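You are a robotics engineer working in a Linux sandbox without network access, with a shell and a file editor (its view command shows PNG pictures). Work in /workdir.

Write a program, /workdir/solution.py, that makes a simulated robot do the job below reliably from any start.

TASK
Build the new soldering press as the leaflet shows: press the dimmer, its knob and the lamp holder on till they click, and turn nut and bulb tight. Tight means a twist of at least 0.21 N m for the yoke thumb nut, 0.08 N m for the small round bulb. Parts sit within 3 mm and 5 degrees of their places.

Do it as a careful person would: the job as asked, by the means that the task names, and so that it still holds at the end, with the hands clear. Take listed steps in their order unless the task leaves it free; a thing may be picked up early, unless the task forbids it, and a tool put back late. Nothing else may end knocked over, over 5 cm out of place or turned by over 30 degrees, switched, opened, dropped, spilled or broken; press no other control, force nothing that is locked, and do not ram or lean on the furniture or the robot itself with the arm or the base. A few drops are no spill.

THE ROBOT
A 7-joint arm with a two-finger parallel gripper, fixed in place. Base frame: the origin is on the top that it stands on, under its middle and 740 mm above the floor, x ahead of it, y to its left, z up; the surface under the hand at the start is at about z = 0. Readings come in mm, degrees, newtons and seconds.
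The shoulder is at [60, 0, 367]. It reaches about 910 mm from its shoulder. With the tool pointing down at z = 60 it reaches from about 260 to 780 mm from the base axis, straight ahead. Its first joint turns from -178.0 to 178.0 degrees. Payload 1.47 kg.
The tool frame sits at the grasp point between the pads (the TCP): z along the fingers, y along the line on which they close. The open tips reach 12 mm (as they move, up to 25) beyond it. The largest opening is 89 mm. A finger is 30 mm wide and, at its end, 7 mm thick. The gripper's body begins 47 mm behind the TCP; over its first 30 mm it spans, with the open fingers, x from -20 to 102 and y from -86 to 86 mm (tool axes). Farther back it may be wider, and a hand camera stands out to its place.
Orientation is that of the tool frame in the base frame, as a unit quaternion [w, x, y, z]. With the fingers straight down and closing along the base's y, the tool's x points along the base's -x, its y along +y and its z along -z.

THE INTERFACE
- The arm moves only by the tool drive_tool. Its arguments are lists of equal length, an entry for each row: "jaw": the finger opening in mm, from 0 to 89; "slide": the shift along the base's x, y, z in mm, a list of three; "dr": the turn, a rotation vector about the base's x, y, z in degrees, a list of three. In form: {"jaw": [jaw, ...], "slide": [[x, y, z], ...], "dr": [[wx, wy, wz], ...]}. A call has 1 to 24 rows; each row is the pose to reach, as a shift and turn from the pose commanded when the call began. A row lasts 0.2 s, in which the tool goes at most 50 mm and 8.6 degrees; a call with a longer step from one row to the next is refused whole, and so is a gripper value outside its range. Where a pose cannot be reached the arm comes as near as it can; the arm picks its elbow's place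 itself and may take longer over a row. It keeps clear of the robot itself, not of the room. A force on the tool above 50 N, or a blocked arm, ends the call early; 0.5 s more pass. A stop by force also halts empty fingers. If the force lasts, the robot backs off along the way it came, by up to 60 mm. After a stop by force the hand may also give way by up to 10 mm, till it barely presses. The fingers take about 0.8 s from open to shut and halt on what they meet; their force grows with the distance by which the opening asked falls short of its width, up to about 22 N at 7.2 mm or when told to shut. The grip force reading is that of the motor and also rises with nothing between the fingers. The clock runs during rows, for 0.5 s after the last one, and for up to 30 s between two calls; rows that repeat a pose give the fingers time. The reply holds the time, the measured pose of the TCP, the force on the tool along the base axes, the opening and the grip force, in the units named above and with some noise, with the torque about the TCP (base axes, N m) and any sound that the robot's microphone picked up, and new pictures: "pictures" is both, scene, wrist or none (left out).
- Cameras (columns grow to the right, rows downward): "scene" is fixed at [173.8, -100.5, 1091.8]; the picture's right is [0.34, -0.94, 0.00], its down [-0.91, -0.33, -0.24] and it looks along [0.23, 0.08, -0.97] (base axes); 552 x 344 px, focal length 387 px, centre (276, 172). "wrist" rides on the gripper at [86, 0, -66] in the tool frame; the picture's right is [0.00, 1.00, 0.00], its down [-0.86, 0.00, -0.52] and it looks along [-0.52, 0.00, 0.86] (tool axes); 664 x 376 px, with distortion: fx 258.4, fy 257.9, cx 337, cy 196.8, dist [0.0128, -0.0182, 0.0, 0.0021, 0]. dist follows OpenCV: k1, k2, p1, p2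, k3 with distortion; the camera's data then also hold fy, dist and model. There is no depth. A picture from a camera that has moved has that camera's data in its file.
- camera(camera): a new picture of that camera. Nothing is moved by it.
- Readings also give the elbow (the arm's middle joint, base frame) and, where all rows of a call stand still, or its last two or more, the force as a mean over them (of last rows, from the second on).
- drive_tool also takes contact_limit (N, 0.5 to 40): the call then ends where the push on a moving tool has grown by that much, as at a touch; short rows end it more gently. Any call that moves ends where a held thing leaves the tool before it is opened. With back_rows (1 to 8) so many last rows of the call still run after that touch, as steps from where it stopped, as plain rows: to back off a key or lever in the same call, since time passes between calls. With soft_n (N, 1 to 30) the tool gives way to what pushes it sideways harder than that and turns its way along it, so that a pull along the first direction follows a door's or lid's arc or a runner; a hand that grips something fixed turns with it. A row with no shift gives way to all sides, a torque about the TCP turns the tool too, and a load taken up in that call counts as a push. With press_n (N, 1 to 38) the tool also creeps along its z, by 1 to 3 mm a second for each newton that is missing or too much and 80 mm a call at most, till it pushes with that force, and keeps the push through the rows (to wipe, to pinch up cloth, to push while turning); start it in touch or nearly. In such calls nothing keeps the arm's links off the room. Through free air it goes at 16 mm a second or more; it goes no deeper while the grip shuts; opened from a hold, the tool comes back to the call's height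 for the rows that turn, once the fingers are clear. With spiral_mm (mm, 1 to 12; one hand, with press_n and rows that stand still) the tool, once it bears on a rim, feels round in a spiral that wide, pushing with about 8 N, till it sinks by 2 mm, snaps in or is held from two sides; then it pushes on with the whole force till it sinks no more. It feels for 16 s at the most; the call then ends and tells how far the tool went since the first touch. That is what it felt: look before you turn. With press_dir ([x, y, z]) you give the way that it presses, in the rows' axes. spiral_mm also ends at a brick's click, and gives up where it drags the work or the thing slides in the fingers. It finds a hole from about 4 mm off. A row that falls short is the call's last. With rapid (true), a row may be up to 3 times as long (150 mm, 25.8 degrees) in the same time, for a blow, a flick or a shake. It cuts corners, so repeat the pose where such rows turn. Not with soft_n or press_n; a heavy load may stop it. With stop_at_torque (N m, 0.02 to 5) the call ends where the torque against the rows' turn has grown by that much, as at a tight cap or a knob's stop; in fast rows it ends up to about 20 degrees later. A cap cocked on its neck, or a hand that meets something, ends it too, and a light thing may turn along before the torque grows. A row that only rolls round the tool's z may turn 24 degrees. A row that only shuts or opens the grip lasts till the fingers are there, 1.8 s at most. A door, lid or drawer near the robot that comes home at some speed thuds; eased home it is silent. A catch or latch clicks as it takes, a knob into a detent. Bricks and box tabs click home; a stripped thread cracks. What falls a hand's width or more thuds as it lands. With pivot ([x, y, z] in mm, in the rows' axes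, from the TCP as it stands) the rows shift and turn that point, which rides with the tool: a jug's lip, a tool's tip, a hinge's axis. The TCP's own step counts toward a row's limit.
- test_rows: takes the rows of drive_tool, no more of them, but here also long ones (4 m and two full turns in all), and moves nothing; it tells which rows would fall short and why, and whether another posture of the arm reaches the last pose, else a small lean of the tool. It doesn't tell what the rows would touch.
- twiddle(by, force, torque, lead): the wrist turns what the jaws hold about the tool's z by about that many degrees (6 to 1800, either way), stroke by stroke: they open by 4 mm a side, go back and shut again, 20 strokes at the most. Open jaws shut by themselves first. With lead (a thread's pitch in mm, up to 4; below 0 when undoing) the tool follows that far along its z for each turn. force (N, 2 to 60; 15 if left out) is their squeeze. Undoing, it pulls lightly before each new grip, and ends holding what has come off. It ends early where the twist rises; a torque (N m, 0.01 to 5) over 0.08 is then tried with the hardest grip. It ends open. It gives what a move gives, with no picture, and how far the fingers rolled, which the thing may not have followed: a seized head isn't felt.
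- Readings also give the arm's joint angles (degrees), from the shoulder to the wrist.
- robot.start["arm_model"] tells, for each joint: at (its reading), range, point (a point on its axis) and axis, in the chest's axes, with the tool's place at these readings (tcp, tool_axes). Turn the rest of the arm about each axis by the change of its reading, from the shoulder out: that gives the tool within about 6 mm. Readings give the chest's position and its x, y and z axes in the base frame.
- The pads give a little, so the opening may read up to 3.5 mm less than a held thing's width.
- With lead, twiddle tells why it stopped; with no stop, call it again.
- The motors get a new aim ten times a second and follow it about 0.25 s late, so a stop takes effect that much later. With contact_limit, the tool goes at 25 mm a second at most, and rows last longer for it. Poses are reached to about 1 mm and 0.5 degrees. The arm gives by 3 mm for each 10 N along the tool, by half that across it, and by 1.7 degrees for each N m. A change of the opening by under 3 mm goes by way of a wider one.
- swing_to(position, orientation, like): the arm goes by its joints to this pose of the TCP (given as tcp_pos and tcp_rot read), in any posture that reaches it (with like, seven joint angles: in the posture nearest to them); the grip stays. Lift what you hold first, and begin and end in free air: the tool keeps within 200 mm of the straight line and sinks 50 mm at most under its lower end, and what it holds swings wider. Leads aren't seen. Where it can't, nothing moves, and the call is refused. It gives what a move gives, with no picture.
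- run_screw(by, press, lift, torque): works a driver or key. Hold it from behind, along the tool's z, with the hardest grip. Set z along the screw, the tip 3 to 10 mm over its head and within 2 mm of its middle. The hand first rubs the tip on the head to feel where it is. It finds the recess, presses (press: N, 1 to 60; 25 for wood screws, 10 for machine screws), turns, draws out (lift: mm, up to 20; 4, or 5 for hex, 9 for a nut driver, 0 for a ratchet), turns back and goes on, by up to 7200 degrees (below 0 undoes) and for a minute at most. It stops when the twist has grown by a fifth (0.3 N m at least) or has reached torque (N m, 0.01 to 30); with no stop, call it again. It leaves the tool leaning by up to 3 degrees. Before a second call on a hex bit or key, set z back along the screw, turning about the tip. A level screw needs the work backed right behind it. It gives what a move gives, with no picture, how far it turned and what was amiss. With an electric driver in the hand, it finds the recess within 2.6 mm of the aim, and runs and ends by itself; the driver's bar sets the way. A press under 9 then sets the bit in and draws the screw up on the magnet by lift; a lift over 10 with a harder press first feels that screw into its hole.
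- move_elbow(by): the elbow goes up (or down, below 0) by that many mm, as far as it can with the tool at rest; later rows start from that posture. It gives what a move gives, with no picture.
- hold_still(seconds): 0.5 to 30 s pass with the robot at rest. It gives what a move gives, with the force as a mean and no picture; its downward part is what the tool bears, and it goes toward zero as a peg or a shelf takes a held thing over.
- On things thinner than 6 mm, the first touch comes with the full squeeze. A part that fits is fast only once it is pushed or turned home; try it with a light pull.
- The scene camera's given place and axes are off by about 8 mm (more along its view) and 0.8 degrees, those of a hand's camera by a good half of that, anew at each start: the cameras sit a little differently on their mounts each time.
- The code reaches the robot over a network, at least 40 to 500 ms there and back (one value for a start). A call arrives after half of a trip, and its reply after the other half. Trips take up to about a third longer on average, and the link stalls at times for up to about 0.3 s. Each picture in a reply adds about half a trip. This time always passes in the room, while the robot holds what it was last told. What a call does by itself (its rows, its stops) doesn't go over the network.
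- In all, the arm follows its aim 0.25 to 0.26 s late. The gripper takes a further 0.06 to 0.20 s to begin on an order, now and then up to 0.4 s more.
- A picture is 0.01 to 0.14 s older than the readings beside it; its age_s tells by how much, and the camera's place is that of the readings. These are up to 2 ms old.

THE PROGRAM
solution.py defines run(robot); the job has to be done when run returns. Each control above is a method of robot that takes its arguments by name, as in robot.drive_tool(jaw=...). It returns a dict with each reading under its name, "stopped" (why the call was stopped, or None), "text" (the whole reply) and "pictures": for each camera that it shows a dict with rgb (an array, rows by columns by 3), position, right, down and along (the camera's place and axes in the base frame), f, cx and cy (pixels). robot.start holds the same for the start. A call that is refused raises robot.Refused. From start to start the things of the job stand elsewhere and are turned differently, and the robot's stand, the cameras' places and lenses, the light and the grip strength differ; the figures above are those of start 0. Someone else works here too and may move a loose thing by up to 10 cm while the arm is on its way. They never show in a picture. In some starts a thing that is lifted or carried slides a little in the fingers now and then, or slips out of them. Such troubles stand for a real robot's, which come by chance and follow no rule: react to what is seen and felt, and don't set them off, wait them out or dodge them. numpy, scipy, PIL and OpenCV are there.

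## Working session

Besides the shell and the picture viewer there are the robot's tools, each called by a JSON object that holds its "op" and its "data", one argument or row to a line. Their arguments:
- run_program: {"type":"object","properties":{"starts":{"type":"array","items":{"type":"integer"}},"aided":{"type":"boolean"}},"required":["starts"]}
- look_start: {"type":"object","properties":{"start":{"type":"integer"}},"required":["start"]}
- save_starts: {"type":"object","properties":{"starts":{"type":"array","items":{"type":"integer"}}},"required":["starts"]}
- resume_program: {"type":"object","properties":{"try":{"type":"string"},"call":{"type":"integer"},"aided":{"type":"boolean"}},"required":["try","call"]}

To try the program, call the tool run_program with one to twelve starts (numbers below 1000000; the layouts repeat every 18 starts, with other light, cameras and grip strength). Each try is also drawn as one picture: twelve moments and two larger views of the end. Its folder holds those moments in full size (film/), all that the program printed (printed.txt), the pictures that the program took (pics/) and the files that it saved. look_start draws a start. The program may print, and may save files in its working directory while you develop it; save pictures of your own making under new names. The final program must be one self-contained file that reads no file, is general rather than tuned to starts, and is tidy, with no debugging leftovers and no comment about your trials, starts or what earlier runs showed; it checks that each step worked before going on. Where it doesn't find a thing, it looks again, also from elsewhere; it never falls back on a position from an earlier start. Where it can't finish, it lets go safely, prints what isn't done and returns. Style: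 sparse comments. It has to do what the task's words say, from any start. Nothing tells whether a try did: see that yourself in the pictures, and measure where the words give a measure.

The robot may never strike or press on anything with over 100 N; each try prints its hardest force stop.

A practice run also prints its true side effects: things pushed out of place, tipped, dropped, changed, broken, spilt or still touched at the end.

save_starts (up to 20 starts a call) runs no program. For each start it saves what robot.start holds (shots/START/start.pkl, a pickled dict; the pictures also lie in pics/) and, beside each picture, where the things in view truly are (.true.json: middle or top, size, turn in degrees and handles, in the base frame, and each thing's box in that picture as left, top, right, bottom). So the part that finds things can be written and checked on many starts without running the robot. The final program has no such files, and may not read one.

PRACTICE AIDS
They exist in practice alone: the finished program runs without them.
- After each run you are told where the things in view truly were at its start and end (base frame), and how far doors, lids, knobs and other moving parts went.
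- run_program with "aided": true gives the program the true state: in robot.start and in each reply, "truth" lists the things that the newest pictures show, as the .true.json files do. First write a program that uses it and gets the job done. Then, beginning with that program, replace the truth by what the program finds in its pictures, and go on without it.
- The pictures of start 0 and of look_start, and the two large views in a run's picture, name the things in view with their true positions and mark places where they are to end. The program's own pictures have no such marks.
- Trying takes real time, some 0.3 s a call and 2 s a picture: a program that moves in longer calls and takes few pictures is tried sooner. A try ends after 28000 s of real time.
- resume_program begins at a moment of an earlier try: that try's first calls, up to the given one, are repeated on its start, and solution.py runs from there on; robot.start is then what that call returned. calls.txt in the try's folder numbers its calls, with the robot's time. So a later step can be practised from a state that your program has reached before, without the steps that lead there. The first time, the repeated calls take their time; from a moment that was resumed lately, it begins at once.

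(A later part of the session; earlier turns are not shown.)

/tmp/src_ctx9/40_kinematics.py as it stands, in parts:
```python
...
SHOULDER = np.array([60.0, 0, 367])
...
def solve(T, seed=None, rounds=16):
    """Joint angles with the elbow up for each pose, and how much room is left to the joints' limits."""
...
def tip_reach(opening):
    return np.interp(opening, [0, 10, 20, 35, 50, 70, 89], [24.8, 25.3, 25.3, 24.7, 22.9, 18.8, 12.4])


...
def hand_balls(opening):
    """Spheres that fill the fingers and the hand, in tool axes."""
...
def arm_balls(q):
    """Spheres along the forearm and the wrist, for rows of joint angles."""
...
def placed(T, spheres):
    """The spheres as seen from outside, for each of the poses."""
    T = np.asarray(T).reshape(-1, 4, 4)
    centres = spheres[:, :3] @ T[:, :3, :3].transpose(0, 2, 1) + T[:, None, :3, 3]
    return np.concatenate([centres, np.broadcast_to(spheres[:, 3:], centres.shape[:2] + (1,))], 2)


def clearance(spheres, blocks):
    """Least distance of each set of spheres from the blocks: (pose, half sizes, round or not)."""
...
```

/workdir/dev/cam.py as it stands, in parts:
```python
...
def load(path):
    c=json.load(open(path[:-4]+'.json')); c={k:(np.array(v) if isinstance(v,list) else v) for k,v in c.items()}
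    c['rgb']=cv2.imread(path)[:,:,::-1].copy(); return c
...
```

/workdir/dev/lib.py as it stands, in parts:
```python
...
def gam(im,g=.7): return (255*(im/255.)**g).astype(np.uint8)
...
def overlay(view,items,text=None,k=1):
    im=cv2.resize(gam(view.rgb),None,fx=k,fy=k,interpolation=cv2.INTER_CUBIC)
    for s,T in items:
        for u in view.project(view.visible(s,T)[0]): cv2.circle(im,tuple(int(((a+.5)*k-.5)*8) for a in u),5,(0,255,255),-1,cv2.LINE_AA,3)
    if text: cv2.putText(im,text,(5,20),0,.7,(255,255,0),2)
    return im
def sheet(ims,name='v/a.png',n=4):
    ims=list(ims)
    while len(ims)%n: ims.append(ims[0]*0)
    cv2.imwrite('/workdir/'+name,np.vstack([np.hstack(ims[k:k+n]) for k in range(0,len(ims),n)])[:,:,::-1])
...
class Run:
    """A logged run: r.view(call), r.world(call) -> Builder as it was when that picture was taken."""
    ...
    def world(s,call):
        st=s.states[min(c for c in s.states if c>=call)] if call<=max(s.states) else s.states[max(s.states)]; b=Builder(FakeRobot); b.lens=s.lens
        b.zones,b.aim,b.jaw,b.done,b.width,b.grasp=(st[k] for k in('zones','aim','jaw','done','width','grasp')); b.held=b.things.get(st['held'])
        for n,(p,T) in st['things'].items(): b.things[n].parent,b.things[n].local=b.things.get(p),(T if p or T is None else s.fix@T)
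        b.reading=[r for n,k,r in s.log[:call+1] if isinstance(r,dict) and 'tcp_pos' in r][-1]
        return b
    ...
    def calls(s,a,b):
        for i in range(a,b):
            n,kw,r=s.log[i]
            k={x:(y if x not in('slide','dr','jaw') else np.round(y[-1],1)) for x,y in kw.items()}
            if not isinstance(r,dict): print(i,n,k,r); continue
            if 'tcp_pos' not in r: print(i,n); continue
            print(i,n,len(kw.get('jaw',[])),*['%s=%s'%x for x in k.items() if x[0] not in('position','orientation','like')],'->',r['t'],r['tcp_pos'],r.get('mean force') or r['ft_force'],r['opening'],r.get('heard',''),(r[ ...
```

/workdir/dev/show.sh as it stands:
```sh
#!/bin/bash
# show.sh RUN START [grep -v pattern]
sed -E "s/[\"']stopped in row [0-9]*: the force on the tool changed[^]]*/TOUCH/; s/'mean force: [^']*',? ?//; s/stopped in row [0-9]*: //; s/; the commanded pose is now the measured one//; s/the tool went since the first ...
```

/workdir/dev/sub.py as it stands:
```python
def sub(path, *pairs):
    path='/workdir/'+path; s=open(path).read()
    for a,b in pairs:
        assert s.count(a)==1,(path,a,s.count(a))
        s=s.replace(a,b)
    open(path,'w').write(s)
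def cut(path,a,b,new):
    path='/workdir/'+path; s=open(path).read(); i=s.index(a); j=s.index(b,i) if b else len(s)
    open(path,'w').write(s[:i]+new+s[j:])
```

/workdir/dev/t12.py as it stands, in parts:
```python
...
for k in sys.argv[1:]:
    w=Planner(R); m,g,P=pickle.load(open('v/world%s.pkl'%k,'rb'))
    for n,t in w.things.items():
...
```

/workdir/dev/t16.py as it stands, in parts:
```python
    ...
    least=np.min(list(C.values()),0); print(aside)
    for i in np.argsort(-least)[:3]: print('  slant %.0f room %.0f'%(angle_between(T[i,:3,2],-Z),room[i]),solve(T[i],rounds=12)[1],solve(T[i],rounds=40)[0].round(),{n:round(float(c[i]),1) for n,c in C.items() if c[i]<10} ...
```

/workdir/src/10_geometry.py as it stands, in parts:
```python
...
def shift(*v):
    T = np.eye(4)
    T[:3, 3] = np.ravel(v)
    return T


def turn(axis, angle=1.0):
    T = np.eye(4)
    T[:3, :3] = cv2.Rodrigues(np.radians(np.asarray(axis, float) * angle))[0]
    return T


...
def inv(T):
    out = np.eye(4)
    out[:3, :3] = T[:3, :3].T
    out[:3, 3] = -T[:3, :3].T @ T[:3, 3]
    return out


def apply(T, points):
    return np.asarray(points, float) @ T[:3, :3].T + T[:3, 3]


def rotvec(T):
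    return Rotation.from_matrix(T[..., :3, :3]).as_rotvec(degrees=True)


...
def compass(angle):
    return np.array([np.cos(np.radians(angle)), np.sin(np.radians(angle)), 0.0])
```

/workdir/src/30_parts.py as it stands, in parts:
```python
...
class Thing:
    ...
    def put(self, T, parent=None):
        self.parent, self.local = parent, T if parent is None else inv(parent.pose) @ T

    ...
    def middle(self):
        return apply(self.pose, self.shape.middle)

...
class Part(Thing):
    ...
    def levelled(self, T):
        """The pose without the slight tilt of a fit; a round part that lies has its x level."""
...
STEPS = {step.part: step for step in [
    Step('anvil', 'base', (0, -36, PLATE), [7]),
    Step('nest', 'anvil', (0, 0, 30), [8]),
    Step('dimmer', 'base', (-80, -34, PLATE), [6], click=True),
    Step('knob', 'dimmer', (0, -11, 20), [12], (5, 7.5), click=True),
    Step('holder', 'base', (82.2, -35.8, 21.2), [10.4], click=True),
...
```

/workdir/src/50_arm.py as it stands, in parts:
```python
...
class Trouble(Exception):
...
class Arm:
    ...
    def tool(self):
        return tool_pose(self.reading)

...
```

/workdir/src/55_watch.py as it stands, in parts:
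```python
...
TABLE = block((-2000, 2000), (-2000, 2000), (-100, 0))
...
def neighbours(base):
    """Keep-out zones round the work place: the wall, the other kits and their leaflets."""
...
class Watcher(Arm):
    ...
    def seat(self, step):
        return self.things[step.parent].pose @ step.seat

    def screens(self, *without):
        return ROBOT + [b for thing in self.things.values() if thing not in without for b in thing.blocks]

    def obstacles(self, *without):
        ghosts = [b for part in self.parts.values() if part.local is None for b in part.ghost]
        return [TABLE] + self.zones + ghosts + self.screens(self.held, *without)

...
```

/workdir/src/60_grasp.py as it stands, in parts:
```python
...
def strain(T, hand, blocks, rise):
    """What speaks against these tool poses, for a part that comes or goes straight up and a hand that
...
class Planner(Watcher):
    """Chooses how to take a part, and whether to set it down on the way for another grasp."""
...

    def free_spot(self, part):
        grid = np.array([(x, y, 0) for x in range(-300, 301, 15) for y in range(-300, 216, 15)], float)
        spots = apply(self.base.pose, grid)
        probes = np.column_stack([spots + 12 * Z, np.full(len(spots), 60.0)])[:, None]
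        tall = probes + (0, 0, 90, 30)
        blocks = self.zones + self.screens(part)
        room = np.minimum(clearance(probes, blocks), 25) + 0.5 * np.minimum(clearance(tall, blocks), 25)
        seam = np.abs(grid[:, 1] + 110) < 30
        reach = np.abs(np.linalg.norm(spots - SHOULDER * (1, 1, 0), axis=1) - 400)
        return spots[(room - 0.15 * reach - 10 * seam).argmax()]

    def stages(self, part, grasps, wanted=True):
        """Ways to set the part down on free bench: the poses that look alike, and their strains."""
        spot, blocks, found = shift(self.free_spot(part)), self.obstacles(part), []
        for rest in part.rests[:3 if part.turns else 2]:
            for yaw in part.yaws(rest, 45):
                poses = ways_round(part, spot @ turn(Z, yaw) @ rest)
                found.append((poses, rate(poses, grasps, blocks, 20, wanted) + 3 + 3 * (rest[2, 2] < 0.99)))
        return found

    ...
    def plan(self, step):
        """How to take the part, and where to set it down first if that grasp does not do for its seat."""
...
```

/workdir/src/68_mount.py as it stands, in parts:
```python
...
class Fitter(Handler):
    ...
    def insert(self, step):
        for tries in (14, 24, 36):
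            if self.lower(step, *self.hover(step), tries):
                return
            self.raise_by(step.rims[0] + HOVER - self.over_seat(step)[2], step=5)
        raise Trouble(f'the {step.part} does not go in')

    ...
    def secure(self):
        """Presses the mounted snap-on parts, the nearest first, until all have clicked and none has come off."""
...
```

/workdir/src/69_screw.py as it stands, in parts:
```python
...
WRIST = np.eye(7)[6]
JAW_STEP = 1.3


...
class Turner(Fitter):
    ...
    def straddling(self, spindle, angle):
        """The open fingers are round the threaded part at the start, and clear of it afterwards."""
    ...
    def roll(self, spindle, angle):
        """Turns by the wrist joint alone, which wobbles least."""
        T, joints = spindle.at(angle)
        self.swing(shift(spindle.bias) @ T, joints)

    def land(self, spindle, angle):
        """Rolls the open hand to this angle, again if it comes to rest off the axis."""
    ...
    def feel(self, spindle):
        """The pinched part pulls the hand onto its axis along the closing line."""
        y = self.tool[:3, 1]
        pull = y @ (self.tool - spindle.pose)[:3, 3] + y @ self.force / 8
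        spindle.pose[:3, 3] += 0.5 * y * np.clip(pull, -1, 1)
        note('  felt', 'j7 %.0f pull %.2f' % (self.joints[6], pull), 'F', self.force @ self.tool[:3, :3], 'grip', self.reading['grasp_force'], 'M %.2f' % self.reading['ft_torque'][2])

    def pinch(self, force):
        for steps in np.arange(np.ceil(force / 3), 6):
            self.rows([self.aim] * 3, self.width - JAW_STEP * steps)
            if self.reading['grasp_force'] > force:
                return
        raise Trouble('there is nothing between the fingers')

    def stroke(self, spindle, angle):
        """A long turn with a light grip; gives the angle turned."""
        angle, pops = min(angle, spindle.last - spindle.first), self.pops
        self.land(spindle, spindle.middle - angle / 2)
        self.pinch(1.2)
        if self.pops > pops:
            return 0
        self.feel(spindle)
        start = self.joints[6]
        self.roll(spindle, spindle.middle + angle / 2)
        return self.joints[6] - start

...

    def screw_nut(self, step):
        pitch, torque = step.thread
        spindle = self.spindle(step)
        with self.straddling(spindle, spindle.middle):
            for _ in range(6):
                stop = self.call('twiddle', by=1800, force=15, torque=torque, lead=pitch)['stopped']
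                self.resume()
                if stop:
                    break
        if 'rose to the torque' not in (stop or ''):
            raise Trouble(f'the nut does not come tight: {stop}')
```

View /workdir/runs/030_start21/film.png

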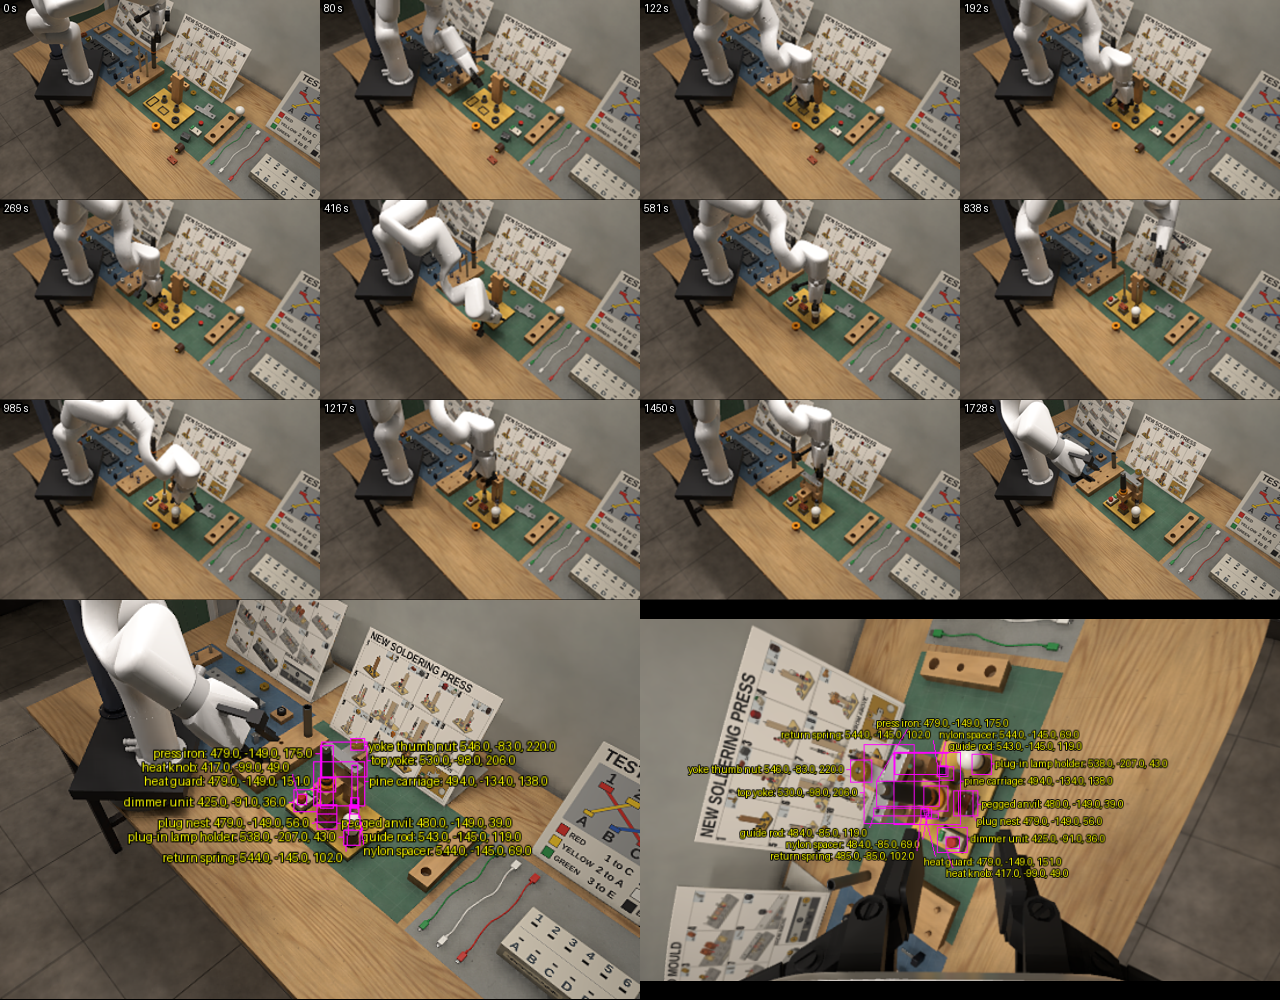

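```bash
cd /workdir && bash dev/show.sh 30 25 | awk '/===== left rod/{f=1} /===== right rod/{f=0} f' | cut -c1-130 | awk 'NR<32 || !/  at/ || NR>75'; bash dev/show.sh 30 18 | awk '/===== bulb/{f=1} /===== left rod/{f=0} f' | grep -v "  at\|before\|refit\|closed" | cut -c1-110 | head -70
```

```text
353/524s ===== left rod
362/535s close left rod 2 score 0.77 support 0.52 n 280 (1.1 0.2) [1.0 2.9]
362/535s plan left rod slant 10 hold 0.8 take 2.9 ahead 0.1  [0.0 3.0 176.8]
368/543s before left rod score 0.81 support 0.56 n 142 (5.3 0.5) (0.4 0.1)
371/548s closed 12.0 12 27.8 [-0.4 0.0 0.4]
372/548s held left rod 0.41 [-0.1 -0.1 0.0]
377/557s refit base 0.68 n 716 [0.1 -0.4 -0.0] [-0.0 -0.0 0.2]
377/557s in hand left rod n 121 0.22 [-0.0 -0.1 -0.1] 0.0 0.23 [-0.3 -0.1 -1.5] 0.1 0.26 [-0.2 -0.1 -1.3] 1.3 
377/557s held left rod 0.23 [-0.3 -0.1 -1.5]
390/569s   at [-0.1 -0.0 36.1] F [0.1 -0.6 0.4] touch
392/572s   at [-0.0 1.3 36.1] F [-0.2 -0.6 -0.2] touch
394/576s   at [-0.6 -0.7 36.0] F [0.1 -0.1 0.1] touch
396/578s   at [0.6 -0.0 36.0] F [-0.3 0.3 0.1] touch
398/581s   at [1.1 0.7 35.8] F [-0.4 0.2 0.0] touch
400/584s   at [0.5 -0.9 36.0] F [0.1 1.2 0.6] touch
402/587s   at [-1.9 -0.2 36.2] F [-0.1 0.1 0.0] touch
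404/590s   at [-1.2 0.0 36.1] F [-0.4 0.1 0.7] touch
406/593s   at [-0.5 -2.3 36.2] F [-0.2 -0.1 -1.4] touch
408/596s   at [-0.8 0.8 36.0] F [-0.4 0.5 -0.2] touch
410/599s   at [-1.5 -1.0 36.0] F [0.7 -0.4 -0.2] touch
412/602s   at [1.0 1.5 35.9] F [0.3 0.4 0.4] touch
414/605s   at [0.2 -1.7 35.9] F [-0.2 -0.8 0.1] touch
416/608s   at [1.4 0.2 36.0] F [0.3 -0.6 -0.1] touch
420/612s refit base 0.68 n 727 [-0.2 0.2 0.0] [-0.0 0.0 -0.0]
420/612s in hand left rod n 117 0.23 [-0.2 0.0 -0.3] 0.1 0.24 [-0.1 0.1 -0.6] 0.1 0.25 [-0.0 0.1 -0.3] 1.5 
420/612s held left rod 0.24 [-0.1 0.1 -0.6]
424/618s   at [-0.4 -0.2 36.7] F [-0.6 -0.2 -0.3] touch
426/620s   at [0.3 0.7 36.6] F [-0.3 0.8 0.2] touch
428/624s   at [0.3 -0.7 36.7] F [-0.3 -0.6 -0.2] touch
430/626s   at [1.8 0.1 36.7] F [0.3 0.6 -1.5] touch
432/630s   at [-0.9 -0.9 36.6] F [-0.2 0.8 0.0] touch
474/690s refit base 0.69 n 730 [-0.3 0.0 -0.0] [-0.0 0.0 -0.1]
474/690s in hand left rod n 116 0.26 [0.0 0.1 0.1] 0.0 0.26 [0.0 0.0 0.2] 0.1 0.29 [0.1 0.1 0.5] 1.5 
474/690s held left rod 0.26 [0.0 0.0 0.2]
521/760s   at [2.2 1.5 36.5] F [0.3 0.3 -1.2] touch
523/762s   at [-1.8 -2.8 36.5] F [0.2 0.1 -0.4] touch
525/766s   at [1.1 0.7 36.3] F [0.5 -0.1 1.0] touch
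527/770s   at [2.1 1.8 19.1] F [-0.8 1.5 -4.4] touch
529/772s   at [1.7 1.7 16.5] F [-0.5 1.0 -4.0] touch
531/774s   at [1.6 2.2 15.2] F [0.1 -0.2 -5.1] touch
533/776s   at [0.8 1.6 10.3] F [-1.4 0.5 -0.5] touch
535/778s   at [0.5 1.4 10.5] F [-1.4 0.7 -0.2] touch
537/781s   at [0.2 1.2 10.5] F [-1.3 0.3 -1.0] touch
539/783s   at [-0.1 1.1 10.4] F [-2.1 0.9 -0.4] touch
546/790s seated? left rod score 0.61 support 0.36 n 270 [1.2 1.2 -0.5] tilt 0.4
270/436s ===== bulb
278/446s close bulb 2 score 0.98 support 0.64 n 166 (5.5 6.9) [1.0 0.7]
278/446s plan bulb slant 20 hold 4.0 take 0.4 ahead 0.3  [0.0 3.6 61.2]
bulb: the bulb is no longer there
293/470s seated? holder score 0.85 support 0.65 n 336 [0.5 -0.3 0.5] tilt 0.9
293/470s seated? knob score 1.01 support 0.60 n 275 [1.1 0.8 1.6] tilt 0.6
293/470s seated? nest score 0.89 support 0.48 n 407 [0.1 -0.1 1.0] tilt 0.5
293/470s ===== bulb
300/480s close bulb 2 score 1.00 support 0.66 n 166 (2.9 4.6) [1.0 0.5]
300/480s plan bulb slant 20 hold 4.0 take 0.4 ahead 0.4  [0.0 -3.6 61.2]
310/493s held bulb 0.53 [0.1 -0.1 0.1]
315/500s in hand bulb n 62 0.57 [-0.7 0.1 -1.0] 0.0 0.50 [0.1 0.1 -1.4] -0.0 0.50 [0.2 0.1 -1.5] -0.0 
315/500s held bulb 0.57 [-0.7 0.1 -1.0]
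324/512s seated? bulb score 1.15 support 0.70 n 145 [-0.5 0.4 8.5] tilt 1.0
332/524s spindle -75 165 [-0.1 0.4 -0.2]
337/534s landed 1 [0.1 0.2 0.0] [0.0 0.0 0.0]
339/537s   felt j7 -75 pull -0.18 F [-0.2 0.1 -0.4] grip 5.5 M 0.01
340/543s HEARD pop in swing_to
342/546s press again holder margin 3 slant 60
357/574s HEARD snap in drive_tool
357/574s press 3 [-1.3 -0.0 3.4] snaps 4 pops 1
367/589s spindle -75 165 [-0.0 0.3 -0.2]
374/601s landed 3 [-0.0 0.2 -0.0] [-0.3 -0.4 0.0]
375/603s   felt j7 -74 pull -0.18 F [-0.1 -0.1 -0.5] grip 2.5 M -0.02
376/608s HEARD pop in swing_to
378/611s press again holder margin 3 slant 60
392/647s HEARD snap in drive_tool
392/647s press 3 [-1.3 -0.2 2.9] snaps 5 pops 2
403/673s spindle -75 165 [-0.2 -0.2 -0.2]
408/685s landed 1 [-0.1 0.1 -0.0] [0.0 0.0 0.0]
409/686s   felt j7 -8 pull 0.17 F [-0.1 0.6 -0.2] grip 2.3 M -0.04
410/689s HEARD pop in swing_to
412/692s press again holder margin 3 slant 60
422/714s HEARD snap in drive_tool
422/714s press 3 [-1.0 -0.3 3.5] snaps 6 pops 3
432/729s spindle -75 165 [0.4 0.3 -0.2]
438/740s landed 2 [-0.1 0.1 0.0] [-0.2 -0.0 0.0]
439/742s   felt j7 -73 pull -0.26 F [0.0 -0.1 -0.2] grip 6.2 M -0.01
440/743s HEARD pop in swing_to
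440/743s nip [-0.1]
442/746s press again holder margin 3 slant 60
452/764s press 3 [-0.6 -0.3 3.2] snaps 6 pops 4
453/766s HEARD snap in drive_tool
453/766s press 5 [-1.4 -0.0 5.2] snaps 7 pops 4
463/782s spindle -75 165 [0.3 0.3 -0.1]
469/793s landed 2 [0.1 0.1 0.0] [-0.3 -0.1 0.0]
471/796s   felt j7 -72 pull -0.15 F [-0.2 0.0 -0.1] grip 11.4 M 0.00
472/797s   felt j7 -67 pull 0.11 F [-0.0 0.6 -0.2] grip 10.9 M -0.01
473/798s   felt j7 -59 pull 0.08 F [0.6 0.1 -0.7] grip 11.3 M -0.04
474/799s   felt j7 -51 pull 0.08 F [0.2 0.1 0.3] grip 10.6 M 0.01
475/800s   felt j7 -44 pull 0.08 F [0.1 -0.5 0.5] grip 10.1 M -0.01
476/802s   felt j7 -36 pull 0.10 F [0.8 -0.5 -1.2] grip 11.0 M 0.01
477/802s   felt j7 -27 pull 0.23 F [-0.1 0.7 0.6] grip 10.7 M 0.03
478/804s   felt j7 -19 pull 0.13 F [1.0 -0.1 0.2] grip 10.2 M 0.04
479/805s   felt j7 -12 pull 0.16 F [0.3 0.5 -0.7] grip 10.6 M 0.01
480/806s   felt j7 -4 pull 0.18 F [1.2 1.0 -1.1] grip 11.1 M 0.00
481/807s   felt j7 5 pull -0.08 F [0.4 -0.7 -1.1] grip 11.1 M 0.03
482/808s   felt j7 12 pull 0.09 F [0.6 0.1 -0.3] grip 10.8 M 0.01
483/809s   felt j7 20 pull 0.21 F [0.2 0.1 -0.2] grip 11.5 M -0.01
484/810s   felt j7 29 pull 0.13 F [-0.1 0.1 1.0] grip 11.1 M -0.01
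485/811s   felt j7 36 pull 0.12 F [0.8 0.3 -0.4] grip 10.5 M 0.01
486/812s   felt j7 45 pull 0.30 F [0.4 0.8 -0.2] grip 10.6 M 0.02
487/813s   felt j7 53 pull 0.03 F [0.3 0.4 0.1] grip 10.3 M 0.01
488/814s   felt j7 60 pull 0.04 F [-0.0 -0.3 0.4] grip 10.4 M 0.03
489/815s   felt j7 68 pull 0.06 F [-0.6 -0.2 0.4] grip 10.7 M 0.04
490/816s   felt j7 77 pull 0.07 F [-0.3 0.0 0.5] grip 11.0 M 0.02
491/817s   felt j7 84 pull 0.13 F [0.9 -0.2 -0.3] grip 11.0 M 0.03
492/818s   felt j7 92 pull 0.24 F [-0.3 1.1 -1.3] grip 10.6 M 0.00
493/819s   felt j7 101 pull 0.06 F [-0.3 -0.2 0.4] grip 10.4 M 0.02
494/820s   felt j7 109 pull 0.11 F [0.1 0.4 0.1] grip 10.7 M 0.02
```

```bash
cd /workdir && cat > dev/t21.py <<'E'
exec(open('/workdir/dev/lib.py').read())
r=Run(30,25)
ims=[]
for c in (368,372,377,420):
    b=r.world(c+1); v=r.views[c]; p=b.parts['left rod']
    T=v.tool@inv(b.grasp) if c>370 else p.pose
    if c==368: T=r.world(372).parts['left rod'].pose
    im=overlay(v,[(p.shape,T),(b.base.shape,b.base.pose)],str(c),k=3); raw=cv2.resize(gam(v.rgb),None,fx=3,fy=3,interpolation=cv2.INTER_CUBIC)
    ims+= [im[400:1128,850:1170], raw[400:1128,850:1170]]
    print(c,b.grasp[:3,3],rotvec(b.grasp))
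sheet(ims,n=4)
r.calls(366,392)
E
python dev/t21.py | cut -c1-200
```

```text
368 [  0.     3.   176.22] [121.96 121.96 -10.84]
372 [  0.12   3.1  176.22] [122.01 122.   -10.65]
377 [  0.19   3.11 174.74] [121.94 121.91 -10.6 ]
420 [  0.14   3.12 174.09] [121.94 121.92 -10.75]
366 swing_to 0 -> 542.1 [701.8, 377.2, 264.4] [-0.4, -0.1, 0.4] 23.3  
367 drive_tool 2 jaw=23.0 slide=[ -0.   -0.1 -40.4] dr=[ 0.1 -0.1 -0.1] -> 543.2 [702.0, 376.1, 223.9] [0.4, 0.2, -0.4] 23.3  
368 camera
369 drive_tool 1 jaw=23.0 slide=[ 0.7  1.1 -4.9] dr=[-0.1  0.1  0.2] -> 544.1 [703.4, 377.3, 219.1] [0.1, -0.1, 0.3] 23.3  
370 drive_tool 8 jaw=23.0 slide=[  6.7   1.1 -39.4] dr=[-0.  0. -0.] contact_limit=6 -> 546.3 [709.5, 379.3, 179.5] [-0.5, -0.2, -0.4] 23.3  
371 drive_tool 1 jaw=0.0 slide=[0. 0. 0.] dr=[0. 0. 0.] -> 547.5 [709.4, 379.3, 179.1] [-0.39, 0.03, 0.36] 12.0  
372 camera
373 drive_tool 9 jaw=0.0 slide=[ 0.   0.  43.1] dr=[0. 0. 0.] contact_limit=12 -> 550.0 [708.9, 379.4, 221.8] [0.3, -0.7, -2.5] 12.0  
374 drive_tool 7 jaw=0.0 slide=[  0.   0. 160.] dr=[ 20.2 -34.6  -0. ] -> 553.3 [707.2, 378.9, 382.0] [0.2, 0.1, -1.4] 12.0  
375 swing_to 0 -> 555.8 [550.1, 225.1, 382.5] [0.0, 0.2, -2.0] 12.0  
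376 drive_tool 4 jaw=0.0 slide=[   0.5   -0.  -136.2] dr=[0.2 0.1 0.1] -> 557.2 [550.6, 225.6, 245.5] [0.8, 0.7, -1.7] 12.0  
377 camera
378 drive_tool 3 jaw=0.0 slide=[-0.2  0.1 -9.1] dr=[-0.2 -0.   0.2] -> 559.0 [550.5, 225.3, 235.9] [-0.6, 0.5, -0.8] 12.0  
379 drive_tool 1 jaw=0.0 slide=[0.1 0.2 0.8] dr=[0. 0. 0.] contact_limit=5 -> 559.8 [550.2, 226.1, 237.6] [0.3, 0.9, -0.9] 12.0  
380 drive_tool 1 jaw=0.0 slide=[ 0.3 -0.2 -0.4] dr=[0. 0. 0.] contact_limit=5 -> 560.5 [550.3, 225.0, 237.0] [-0.5, 0.1, -1.2] 12.0  
381 drive_tool 1 jaw=0.0 slide=[ 0.3  0.5 -0.8] dr=[0. 0. 0.] contact_limit=5 -> 561.3 [550.4, 226.3, 236.4] [0.8, -0.4, -1.4] 12.0  
382 drive_tool 1 jaw=0.0 slide=[ 0.2 -0.3  1.3] dr=[0. 0. 0.] contact_limit=5 -> 562.0 [551.0, 225.2, 237.0] [-0.2, 0.1, -1.7] 12.0  
383 drive_tool 1 jaw=0.0 slide=[-0.   0.4 -0. ] dr=[0. 0. 0.] contact_limit=5 -> 562.8 [551.7, 226.0, 237.7] [-0.6, 0.4, -1.6] 12.0  
384 drive_tool 1 jaw=0.0 slide=[-0.4  0.   0.4] dr=[0. 0. 0.] contact_limit=5 -> 563.6 [550.7, 225.5, 237.8] [-0.3, -0.2, -2.6] 12.0  
385 drive_tool 1 jaw=0.0 slide=[ 0.1  0.3 -1.3] dr=[0. 0. 0.] contact_limit=5 -> 564.3 [551.6, 225.5, 236.4] [0.5, -0.3, -1.1] 12.0  
386 drive_tool 1 jaw=0.0 slide=[-0.3  0.3  1.1] dr=[0. 0. 0.] contact_limit=5 -> 565.1 [550.9, 226.5, 238.3] [0.1, 0.1, -1.9] 12.0  
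387 drive_tool 1 jaw=0.0 slide=[-0.1 -0.4 -2.4] dr=[0. 0. 0.] contact_limit=5 -> 565.8 [550.8, 225.3, 235.6] [0.7, 0.6, -2.1] 12.0  
388 drive_tool 1 jaw=0.0 slide=[0.2 0.3 2.3] dr=[0. 0. 0.] contact_limit=5 -> 566.6 [551.1, 226.6, 238.3] [0.7, 0.3, -1.7] 12.0  
389 drive_tool 1 jaw=0.0 slide=[-0.2 -0.4 -1.6] dr=[0. 0. 0.] contact_limit=5 -> 567.4 [550.9, 225.3, 236.7] [-0.6, 0.1, -1.0] 12.0  
390 drive_tool 22 jaw=0.0 slide=[ -0.    0.  -46.6] dr=[0. 0. 0.] contact_limit=3.5 -> 569.4 [551.0, 226.1, 231.2] [0.1, -0.6, 0.4] 12.0  stopped in row 8: the force on the tool 
391 drive_tool 3 jaw=0.0 slide=[ 0.2 -0.9  3. ] dr=[0. 0. 0.] -> 570.9 [551.1, 224.8, 234.1] [0.2, -0.6, -0.8] 12.0  
```

View /workdir/v/a.png

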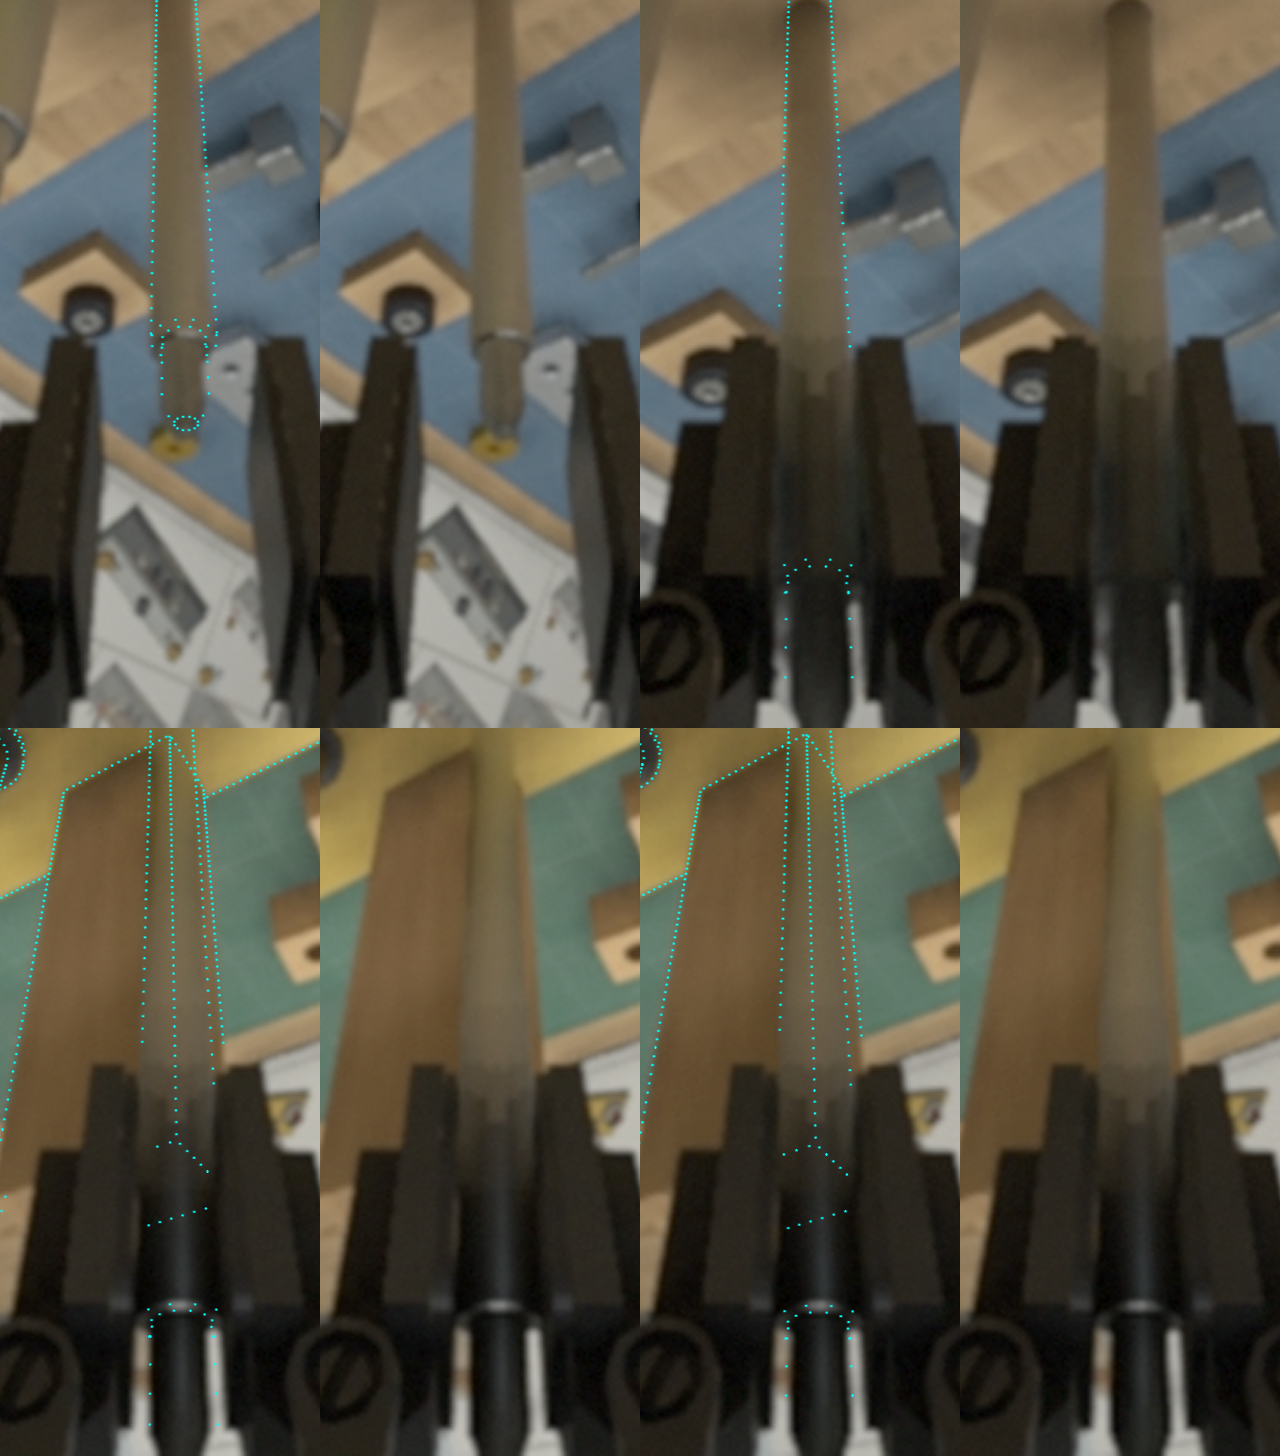

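```bash
cd /workdir && cat > /tmp/e.py <<'E'
exec(open('/workdir/dev/sub.py').read())
cut('src/69_screw.py',"    def stroke(self","    def screw_nut",'''    def stroke(self, spindle, force):
        """Pinches and turns step by step, till the wrist's run ends or a pop is heard; yields each step's twist."""
        pops = self.pops
        self.land(spindle, spindle.first)
        self.pinch(force)
        for angle in np.arange(spindle.first + NIP, spindle.last + 1, NIP):
            if self.pops == pops:
                self.feel(spindle)
                self.roll(spindle, angle)
            if self.pops > pops:
                return
            yield self.reading['ft_torque'][2]

    def screw_bulb(self, step):
        """A slight push on the bulb unclips the holder, so it is run down with a light grip.

        The firmer grip for the last steps still slips before the twist does harm.
        """
        height = (inv(self.seat(step)) @ self.parts['bulb'].pose)[2, 3]
        left, strokes = min(height, 7) * 360 / step.thread.pitch, 0
        while strokes < 25:
            self.secure()
            spindle, pops = self.spindle(step), self.pops
            with self.straddling(spindle, spindle.first):
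                while self.pops == pops and strokes < 25:
                    strokes, twists, running = strokes + 1, [0, 0], left > 0
                    for twist in self.stroke(spindle, 1.2 if running else 6):
                        left -= NIP
                        twists.append(twist)
                        if min(twists[-3:]) > step.thread.torque:
                            return
                        if running and left <= 0:
                            break
        raise Trouble('the bulb does not come tight')

''')
sub('src/69_screw.py',("JAW_STEP = 1.3\n","JAW_STEP, NIP = 1.3, 10\n"))
sub('src/68_mount.py',("for tries in (14, 24, 36):","for tries in (16, 45, 70):"))
cut('src/60_grasp.py',"    def free_spot(","    def stages(",'''    def openness(self, spots, part):
        """How well the hand gets at the part on these spots of the bench."""
        probes = np.column_stack([spots + 12 * Z, np.full(len(spots), 60.0)])[:, None]
        tall = probes + (0, 0, 90, 30)
        blocks = self.zones + self.screens(part)
        room = np.minimum(clearance(probes, blocks), 25) + 0.5 * np.minimum(clearance(tall, blocks), 25)
        return room - 0.15 * np.abs(np.linalg.norm(spots - SHOULDER * (1, 1, 0), axis=1) - 400)

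    def free_spot(self, part):
        grid = np.array([(x, y, 0) for x in range(-300, 301, 15) for y in range(-300, 216, 15)], float)
        spots, seam = apply(self.base.pose, grid), np.abs(grid[:, 1] + 110) < 30
        return spots[(self.openness(spots, part) - 10 * seam).argmax()]

    def plan_drag(self, part):
        """A tool pose with a fingertip on the part's top, the opening, and a clear way toward open bench."""
        body, blocks = placed(part.pose, part.shape.balls)[0], self.obstacles(part)
        top = shift(*part.middle[:2], (body[:, 2] + body[:, 3]).max())
        ways = 45 * np.array([compass(a) for a in range(0, 360, 15)])
        for way in ways[np.argsort(-self.openness(part.middle * (1, 1, 0) + ways, part))][:12]:
            moves = [shift(share * way) for share in (0, 0.33, 0.67, 1)]
            if clearance(placed(shift(3 * Z) @ moves[1:], body), blocks).min() < 0:
                continue
            for jaw in (0, 30, 45):
                T = np.array([top @ turn(Z, yaw) @ turn(Y, 180 - slant)
                              @ shift(15 * np.sign(slant), side * (jaw / 2 + 3.5), -tip_reach(jaw))
                              for yaw, slant, side in product(range(0, 360, 10), range(-50, 51, 10), (1, -1))])
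                costs = sum(strain(move @ T, hand_balls(jaw), blocks, 20) for move in moves)
                if np.isfinite(costs.min()):
                    return T[costs.argmin()], jaw, way
        raise Trouble(f'the {part.name} is out of reach')

''')
E
python /tmp/e.py; cat > dev/t22.py <<'E'
exec(open('dev/lib.py').read())
k,name=5,'nut'
w=Planner(FakeRobot); m,g,P=pickle.load(open('v/world%s.pkl'%k,'rb'))
for n,t in w.things.items():
    if P[n] is not None: t.put(t.levelled(P[n]) if n in w.parts else P[n])
for st in list(STEPS.values())[:14]: w.parts[st.part].put(w.seat(st),w.things[st.parent])
w.zones=neighbours(w.base.pose); p=w.parts[name]; L=inv(w.leaflet.pose)
for i in range(4):
    try: t=time.time(); print(w.plan(STEPS['nut'])[1] is None,'planned'); break
    except Trouble as e: print(e,time.time()-t)
    t=time.time(); T,jaw,way=w.plan_drag(p); print(time.time()-t,jaw,L[:3,:3]@way,(L@T)[:3],solve(T), clearance(placed(T,hand_balls(jaw)),w.obstacles(p)))
    H=placed(T,hand_balls(jaw))[0]; i=(H[:,2]-H[:,3]).argmin(); print('lowest',H[i],p.middle)
    p.pose=shift(way)@p.pose
E
python dev/t22.py; sed -n 1,92p src/10_geometry.py | grep -n "def " 
```

```text
no grasp fits the nut 4.47455358505249
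14:def unit(v):
19:def shift(*v):
25:def turn(axis, angle=1.0):
31:def frame(x, y, z, origin=(0, 0, 0)):
37:def inv(T):
44:def apply(T, points):
48:def rotvec(T):
52:def about(point, T):
56:def gap(A, B):
61:def blend(A, B, share):
67:def line(A, B, step=20.0, angle=5.0):
73:def angle_between(a, b):
77:def swing_onto(a, b):
85:def heading(T):
89:def compass(angle):Traceback (most recent call last):
  File "/workdir/dev/t22.py", line 11, in <module>
    t=time.time(); T,jaw,way=w.plan_drag(p); print(time.time()-t,jaw,L[:3,:3]@way,(L@T)[:3],solve(T), clearance(placed(T,hand_balls(jaw)),w.obstacles(p)))
                             ~~~~~~~~~~~^^^
  File "/workdir/src/60_grasp.py", line 152, in plan_drag
    raise Trouble(f'the {part.name} is out of reach')
Trouble: the nut is out of reach
```

```bash
cd /workdir && cat > dev/t22.py <<'E'
exec(open('dev/lib.py').read())
k,name=5,'nut'
w=Planner(FakeRobot); m,g,P=pickle.load(open('v/world%s.pkl'%k,'rb'))
for n,t in w.things.items():
    if P[n] is not None: t.put(t.levelled(P[n]) if n in w.parts else P[n])
for st in list(STEPS.values())[:14]: w.parts[st.part].put(w.seat(st),w.things[st.parent])
w.zones=neighbours(w.base.pose); part=p=w.parts[name]; L=inv(w.leaflet.pose)
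body, blocks = placed(part.pose, part.shape.balls)[0], w.obstacles(part)
top = shift(*part.middle[:2], (body[:, 2] + body[:, 3]).max()); print(top[:3,3])
ways = 45 * np.array([compass(a) for a in range(0, 360, 15)])
print([(L[:3,:3]@x)[:2].round() for x in ways[np.argsort(-w.openness(part.middle * (1, 1, 0) + ways, part))][:12]])
groups={'table':[TABLE],'zones':w.zones,**{n:t.blocks for n,t in w.things.items() if t is not p and t is not w.leaflet},**{'leaf%d'%i:[b] for i,b in enumerate(w.leaflet.blocks)}}
for jaw in (0,20,30,45,60):
  for off in (0,9):
    top = shift(*(part.middle[:2]+off*L[0,:2]), 16)
    K=list(product(range(0, 360, 10), range(-50, 51, 10), (1, -1)))
    T = np.array([top @ turn(Z, yaw) @ turn(Y, 180 - slant) @ shift(15 * np.sign(slant), side * (jaw / 2 + 3.5), -tip_reach(jaw)) for yaw, slant, side in K])
    room=solve(T)[1]; ok=np.flatnonzero(room>0); T=T[ok]; room=room[ok]
    C={n:np.min([clearance(placed(T@shift(-b*Z),hand_balls(jaw)),bl) for b in (0,15,45)],0) for n,bl in groups.items()}
    least=np.min(list(C.values()),0); print(jaw,off)
    for i in np.argsort(-least)[:2]: print('  ',K[ok[i]],'room %.0f'%room[i],(L@T[i])[:3,2],(L@T[i])[:3,0],(L@T[i])[:3,3],{n:round(float(c[i]),1) for n,c in C.items() if c[i]<10},clearance(arm_balls(solve(T[i],rounds=40)[0]),w.obstacles(p)))
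E
python dev/t22.py
```

```text
[845.52 -33.42  15.27]
[array([44., -9.]), array([45.,  3.]), array([ 40., -20.]), array([43., 15.]), array([ 34., -30.]), array([37., 25.]), array([ 25., -37.]), array([30., 34.]), array([ 15., -43.]), array([20., 40.]), array([  3., -45.]), array([ 9., 44.])]
0 0
   (50, 40, -1) room 7 [-0.1   0.63 -0.77] [ 0.12 -0.76 -0.64] [257.21 103.31  25.76] {'table': -3.4, 'leaf0': -1.9} [15.54]
   (230, -40, 1) room 7 [-0.1   0.63 -0.77] [-0.12  0.76  0.64] [257.21 103.31  25.76] {'table': -3.4, 'leaf0': -1.9} [15.54]
0 9
   (40, 30, -1) room 11 [ 0.01  0.5  -0.87] [-0.02 -0.87 -0.5 ] [261.52 104.41  30.38] {'table': 0.9, 'leaf0': -2.8} [36.95]
   (220, -30, 1) room 11 [ 0.01  0.5  -0.87] [0.02 0.87 0.5 ] [261.52 104.41  30.38] {'table': 0.9, 'leaf0': -2.8} [36.95]
20 0
   (40, 30, -1) room 11 [ 0.01  0.5  -0.87] [-0.02 -0.87 -0.5 ] [262.51 103.98  30.81] {'table': 0.9, 'leaf0': -10.3} [36.78]
   (220, -30, 1) room 11 [ 0.01  0.5  -0.87] [0.02 0.87 0.5 ] [262.51 103.98  30.81] {'table': 0.9, 'leaf0': -10.3} [36.78]
20 9
   (40, 30, -1) room 2 [ 0.01  0.5  -0.87] [-0.02 -0.87 -0.5 ] [271.51 103.98  30.81] {'table': 0.9, 'leaf0': -2.7} [29.92]
   (220, -30, 1) room 2 [ 0.01  0.5  -0.87] [0.02 0.87 0.5 ] [271.51 103.98  30.81] {'table': 0.9, 'leaf0': -2.7} [29.92]
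30 0
   (30, 30, -1) room 21 [ 0.1   0.49 -0.87] [-0.17 -0.85 -0.5 ] [262.77 101.35  30.46] {'table': 0.9, 'leaf0': -7.6} [36.71]
   (210, -30, 1) room 21 [ 0.1   0.49 -0.87] [0.17 0.85 0.5 ] [262.77 101.35  30.46] {'table': 0.9, 'leaf0': -7.6} [36.71]
30 9
   (40, 40, -1) room 12 [ 0.01  0.64 -0.77] [-0.01 -0.77 -0.64] [276.48 102.04  25.83] {'table': -3.4, 'leaf0': -1.9} [14.15]
   (220, -40, 1) room 12 [ 0.01  0.64 -0.77] [0.01 0.77 0.64] [276.48 102.04  25.83] {'table': -3.4, 'leaf0': -1.9} [14.15]
45 0
   (220, -50, 1) room 16 [ 0.01  0.77 -0.64] [0.01 0.64 0.77] [274.97 101.76  20.01] {'table': -7.2, 'leaf0': -8.5} [-2.17]
   (30, 30, -1) room 18 [ 0.1   0.49 -0.87] [-0.17 -0.85 -0.5 ] [270.26 100.61  29.25] {'table': 0.9, 'leaf0': -8.5} [35.68]
45 9
   (40, 40, -1) room 4 [ 0.01  0.64 -0.77] [-0.01 -0.77 -0.64] [283.99 102.81  24.76] {'table': -3.4, 'rack': 8.3, 'leaf0': 0.4} [8.3]
   (220, -40, 1) room 4 [ 0.01  0.64 -0.77] [0.01 0.77 0.64] [283.99 102.81  24.76] {'table': -3.4, 'leaf0': 0.4} [8.3]
60 0
   (40, 40, -1) room 4 [ 0.01  0.64 -0.77] [-0.01 -0.77 -0.64] [282.52 104.38  22.73] {'table': -3.4, 'rack': 9.7, 'leaf0': -6.4} [7.08]
   (220, -40, 1) room 4 [ 0.01  0.64 -0.77] [0.01 0.77 0.64] [282.52 104.38  22.73] {'table': -3.4, 'leaf0': -6.4} [7.08]
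60 9
   (30, 30, -1) room 5 [ 0.1   0.49 -0.87] [-0.17 -0.85 -0.5 ] [286.88 100.47  26.96] {'table': 0.9, 'leaf0': -6.9} [25.91]
   (210, -30, 1) room 5 [ 0.1   0.49 -0.87] [0.17 0.85 0.5 ] [286.88 100.47  26.96] {'table': 0.9, 'leaf0': -6.9} [25.91]
```

```bash
cd /workdir && cat > dev/t22.py <<'E'
exec(open('dev/lib.py').read())
k,name=5,'nut'
w=Planner(FakeRobot); m,g,P=pickle.load(open('v/world%s.pkl'%k,'rb'))
for n,t in w.things.items():
    if P[n] is not None: t.put(t.levelled(P[n]) if n in w.parts else P[n])
for st in list(STEPS.values())[:14]: w.parts[st.part].put(w.seat(st),w.things[st.parent])
w.zones=neighbours(w.base.pose); part=p=w.parts[name]; L=inv(w.leaflet.pose)
groups={'table':[TABLE],'zones':w.zones,**{n:t.blocks for n,t in w.things.items() if t is not p and t is not w.leaflet},**{'leaf%d'%i:[b] for i,b in enumerate(w.leaflet.blocks)}}
K=list(product(range(0, 360, 10), range(10, 61, 10), range(0,360,15)))
R=np.array([turn(Z, yaw) @ turn(Y, 180 - slant) @ turn(Z,roll) for yaw,slant,roll in K])
for jaw in (0,):
  for off in ((0,0),(9,0),(0,-9),(7,-7)):
    top = np.append(part.middle[:2]+np.array(off)@L[:2,:2], 16)
    corners=np.array([(x,y,tip_reach(jaw)) for x in (-15,15) for y in (-7-jaw/2,7+jaw/2)])
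    c=corners@R[:,:3,:3].transpose(0,2,1); low=c[np.arange(len(c)),c[...,2].argmin(1)]
    T=R.copy(); T[:,:3,3]=top-low
    room=solve(T)[1]; ok=np.flatnonzero(room>0); T=T[ok]; room=room[ok]
    C={n:np.min([clearance(placed(T@shift(-b*Z),hand_balls(jaw)),bl) for b in (0,15,45)],0) for n,bl in groups.items()}
    least=np.min(list(C.values()),0); print(jaw,off)
    for i in np.argsort(-least)[:3]: print('  ',K[ok[i]],'room %.0f'%room[i],(L@T[i])[:3,2],(L@T[i])[:3,0],(L@T[i])[:3,3],{n:round(float(c[i]),1) for n,c in C.items() if c[i]<10},clearance(arm_balls(solve(T[i],rounds=40)[0]),w.obstacles(p)))
E
python dev/t22.py
```

```text
0 (0, 0)
   (50, 60, 240) room 3 [-0.14  0.86 -0.5 ] [0.82 0.38 0.43] [261.14 116.83  40.55] {} [-7.84]
   (50, 50, 240) room 1 [-0.12  0.76 -0.64] [0.81 0.45 0.38] [260.45 121.19  42.73] {} [6.25]
   (50, 60, 225) room 7 [-0.14  0.86 -0.5 ] [0.64 0.46 0.61] [257.2  117.21  42.27] {'leaf0': 8.9} [-4.11]
0 (9, 0)
   (50, 60, 210) room 3 [-0.14  0.86 -0.5 ] [0.43 0.51 0.75] [261.96 117.02  43.08] {'leaf0': 9.4} [-6.4]
   (50, 60, 165) room 1 [-0.14  0.86 -0.5 ] [-0.33  0.44  0.84] [263.39 117.15  42.92] {'leaf0': 9.1} [-7.99]
   (50, 50, 210) room 1 [-0.12  0.76 -0.64] [0.41 0.63 0.66] [261.2  121.79  44.97] {'leaf0': 7.8} [7.15]
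0 (0, -9)
   (50, 60, 255) room 5 [-0.14  0.86 -0.5 ] [0.93 0.28 0.22] [264.51 106.88  38.02] {} [-4.98]
   (50, 60, 240) room 8 [-0.14  0.86 -0.5 ] [0.82 0.38 0.43] [261.14 107.83  40.54] {} [-1.99]
   (50, 50, 270) room 2 [-0.12  0.76 -0.64] [0.99 0.16 0.  ] [266.55 108.88  37.7 ] {} [3.98]
0 (7, -7)
   (50, 60, 225) room 5 [-0.14  0.86 -0.5 ] [0.64 0.46 0.61] [264.2  110.21  42.27] {} [-3.68]
   (50, 50, 225) room 4 [-0.12  0.76 -0.64] [0.63 0.56 0.54] [263.46 114.86  44.26] {} [9.1]
   (50, 60, 285) room 19 [-0.14  0.86 -0.5 ] [ 0.97  0.02 -0.22] [246.47 104.93  38.02] {} [1.34]
```

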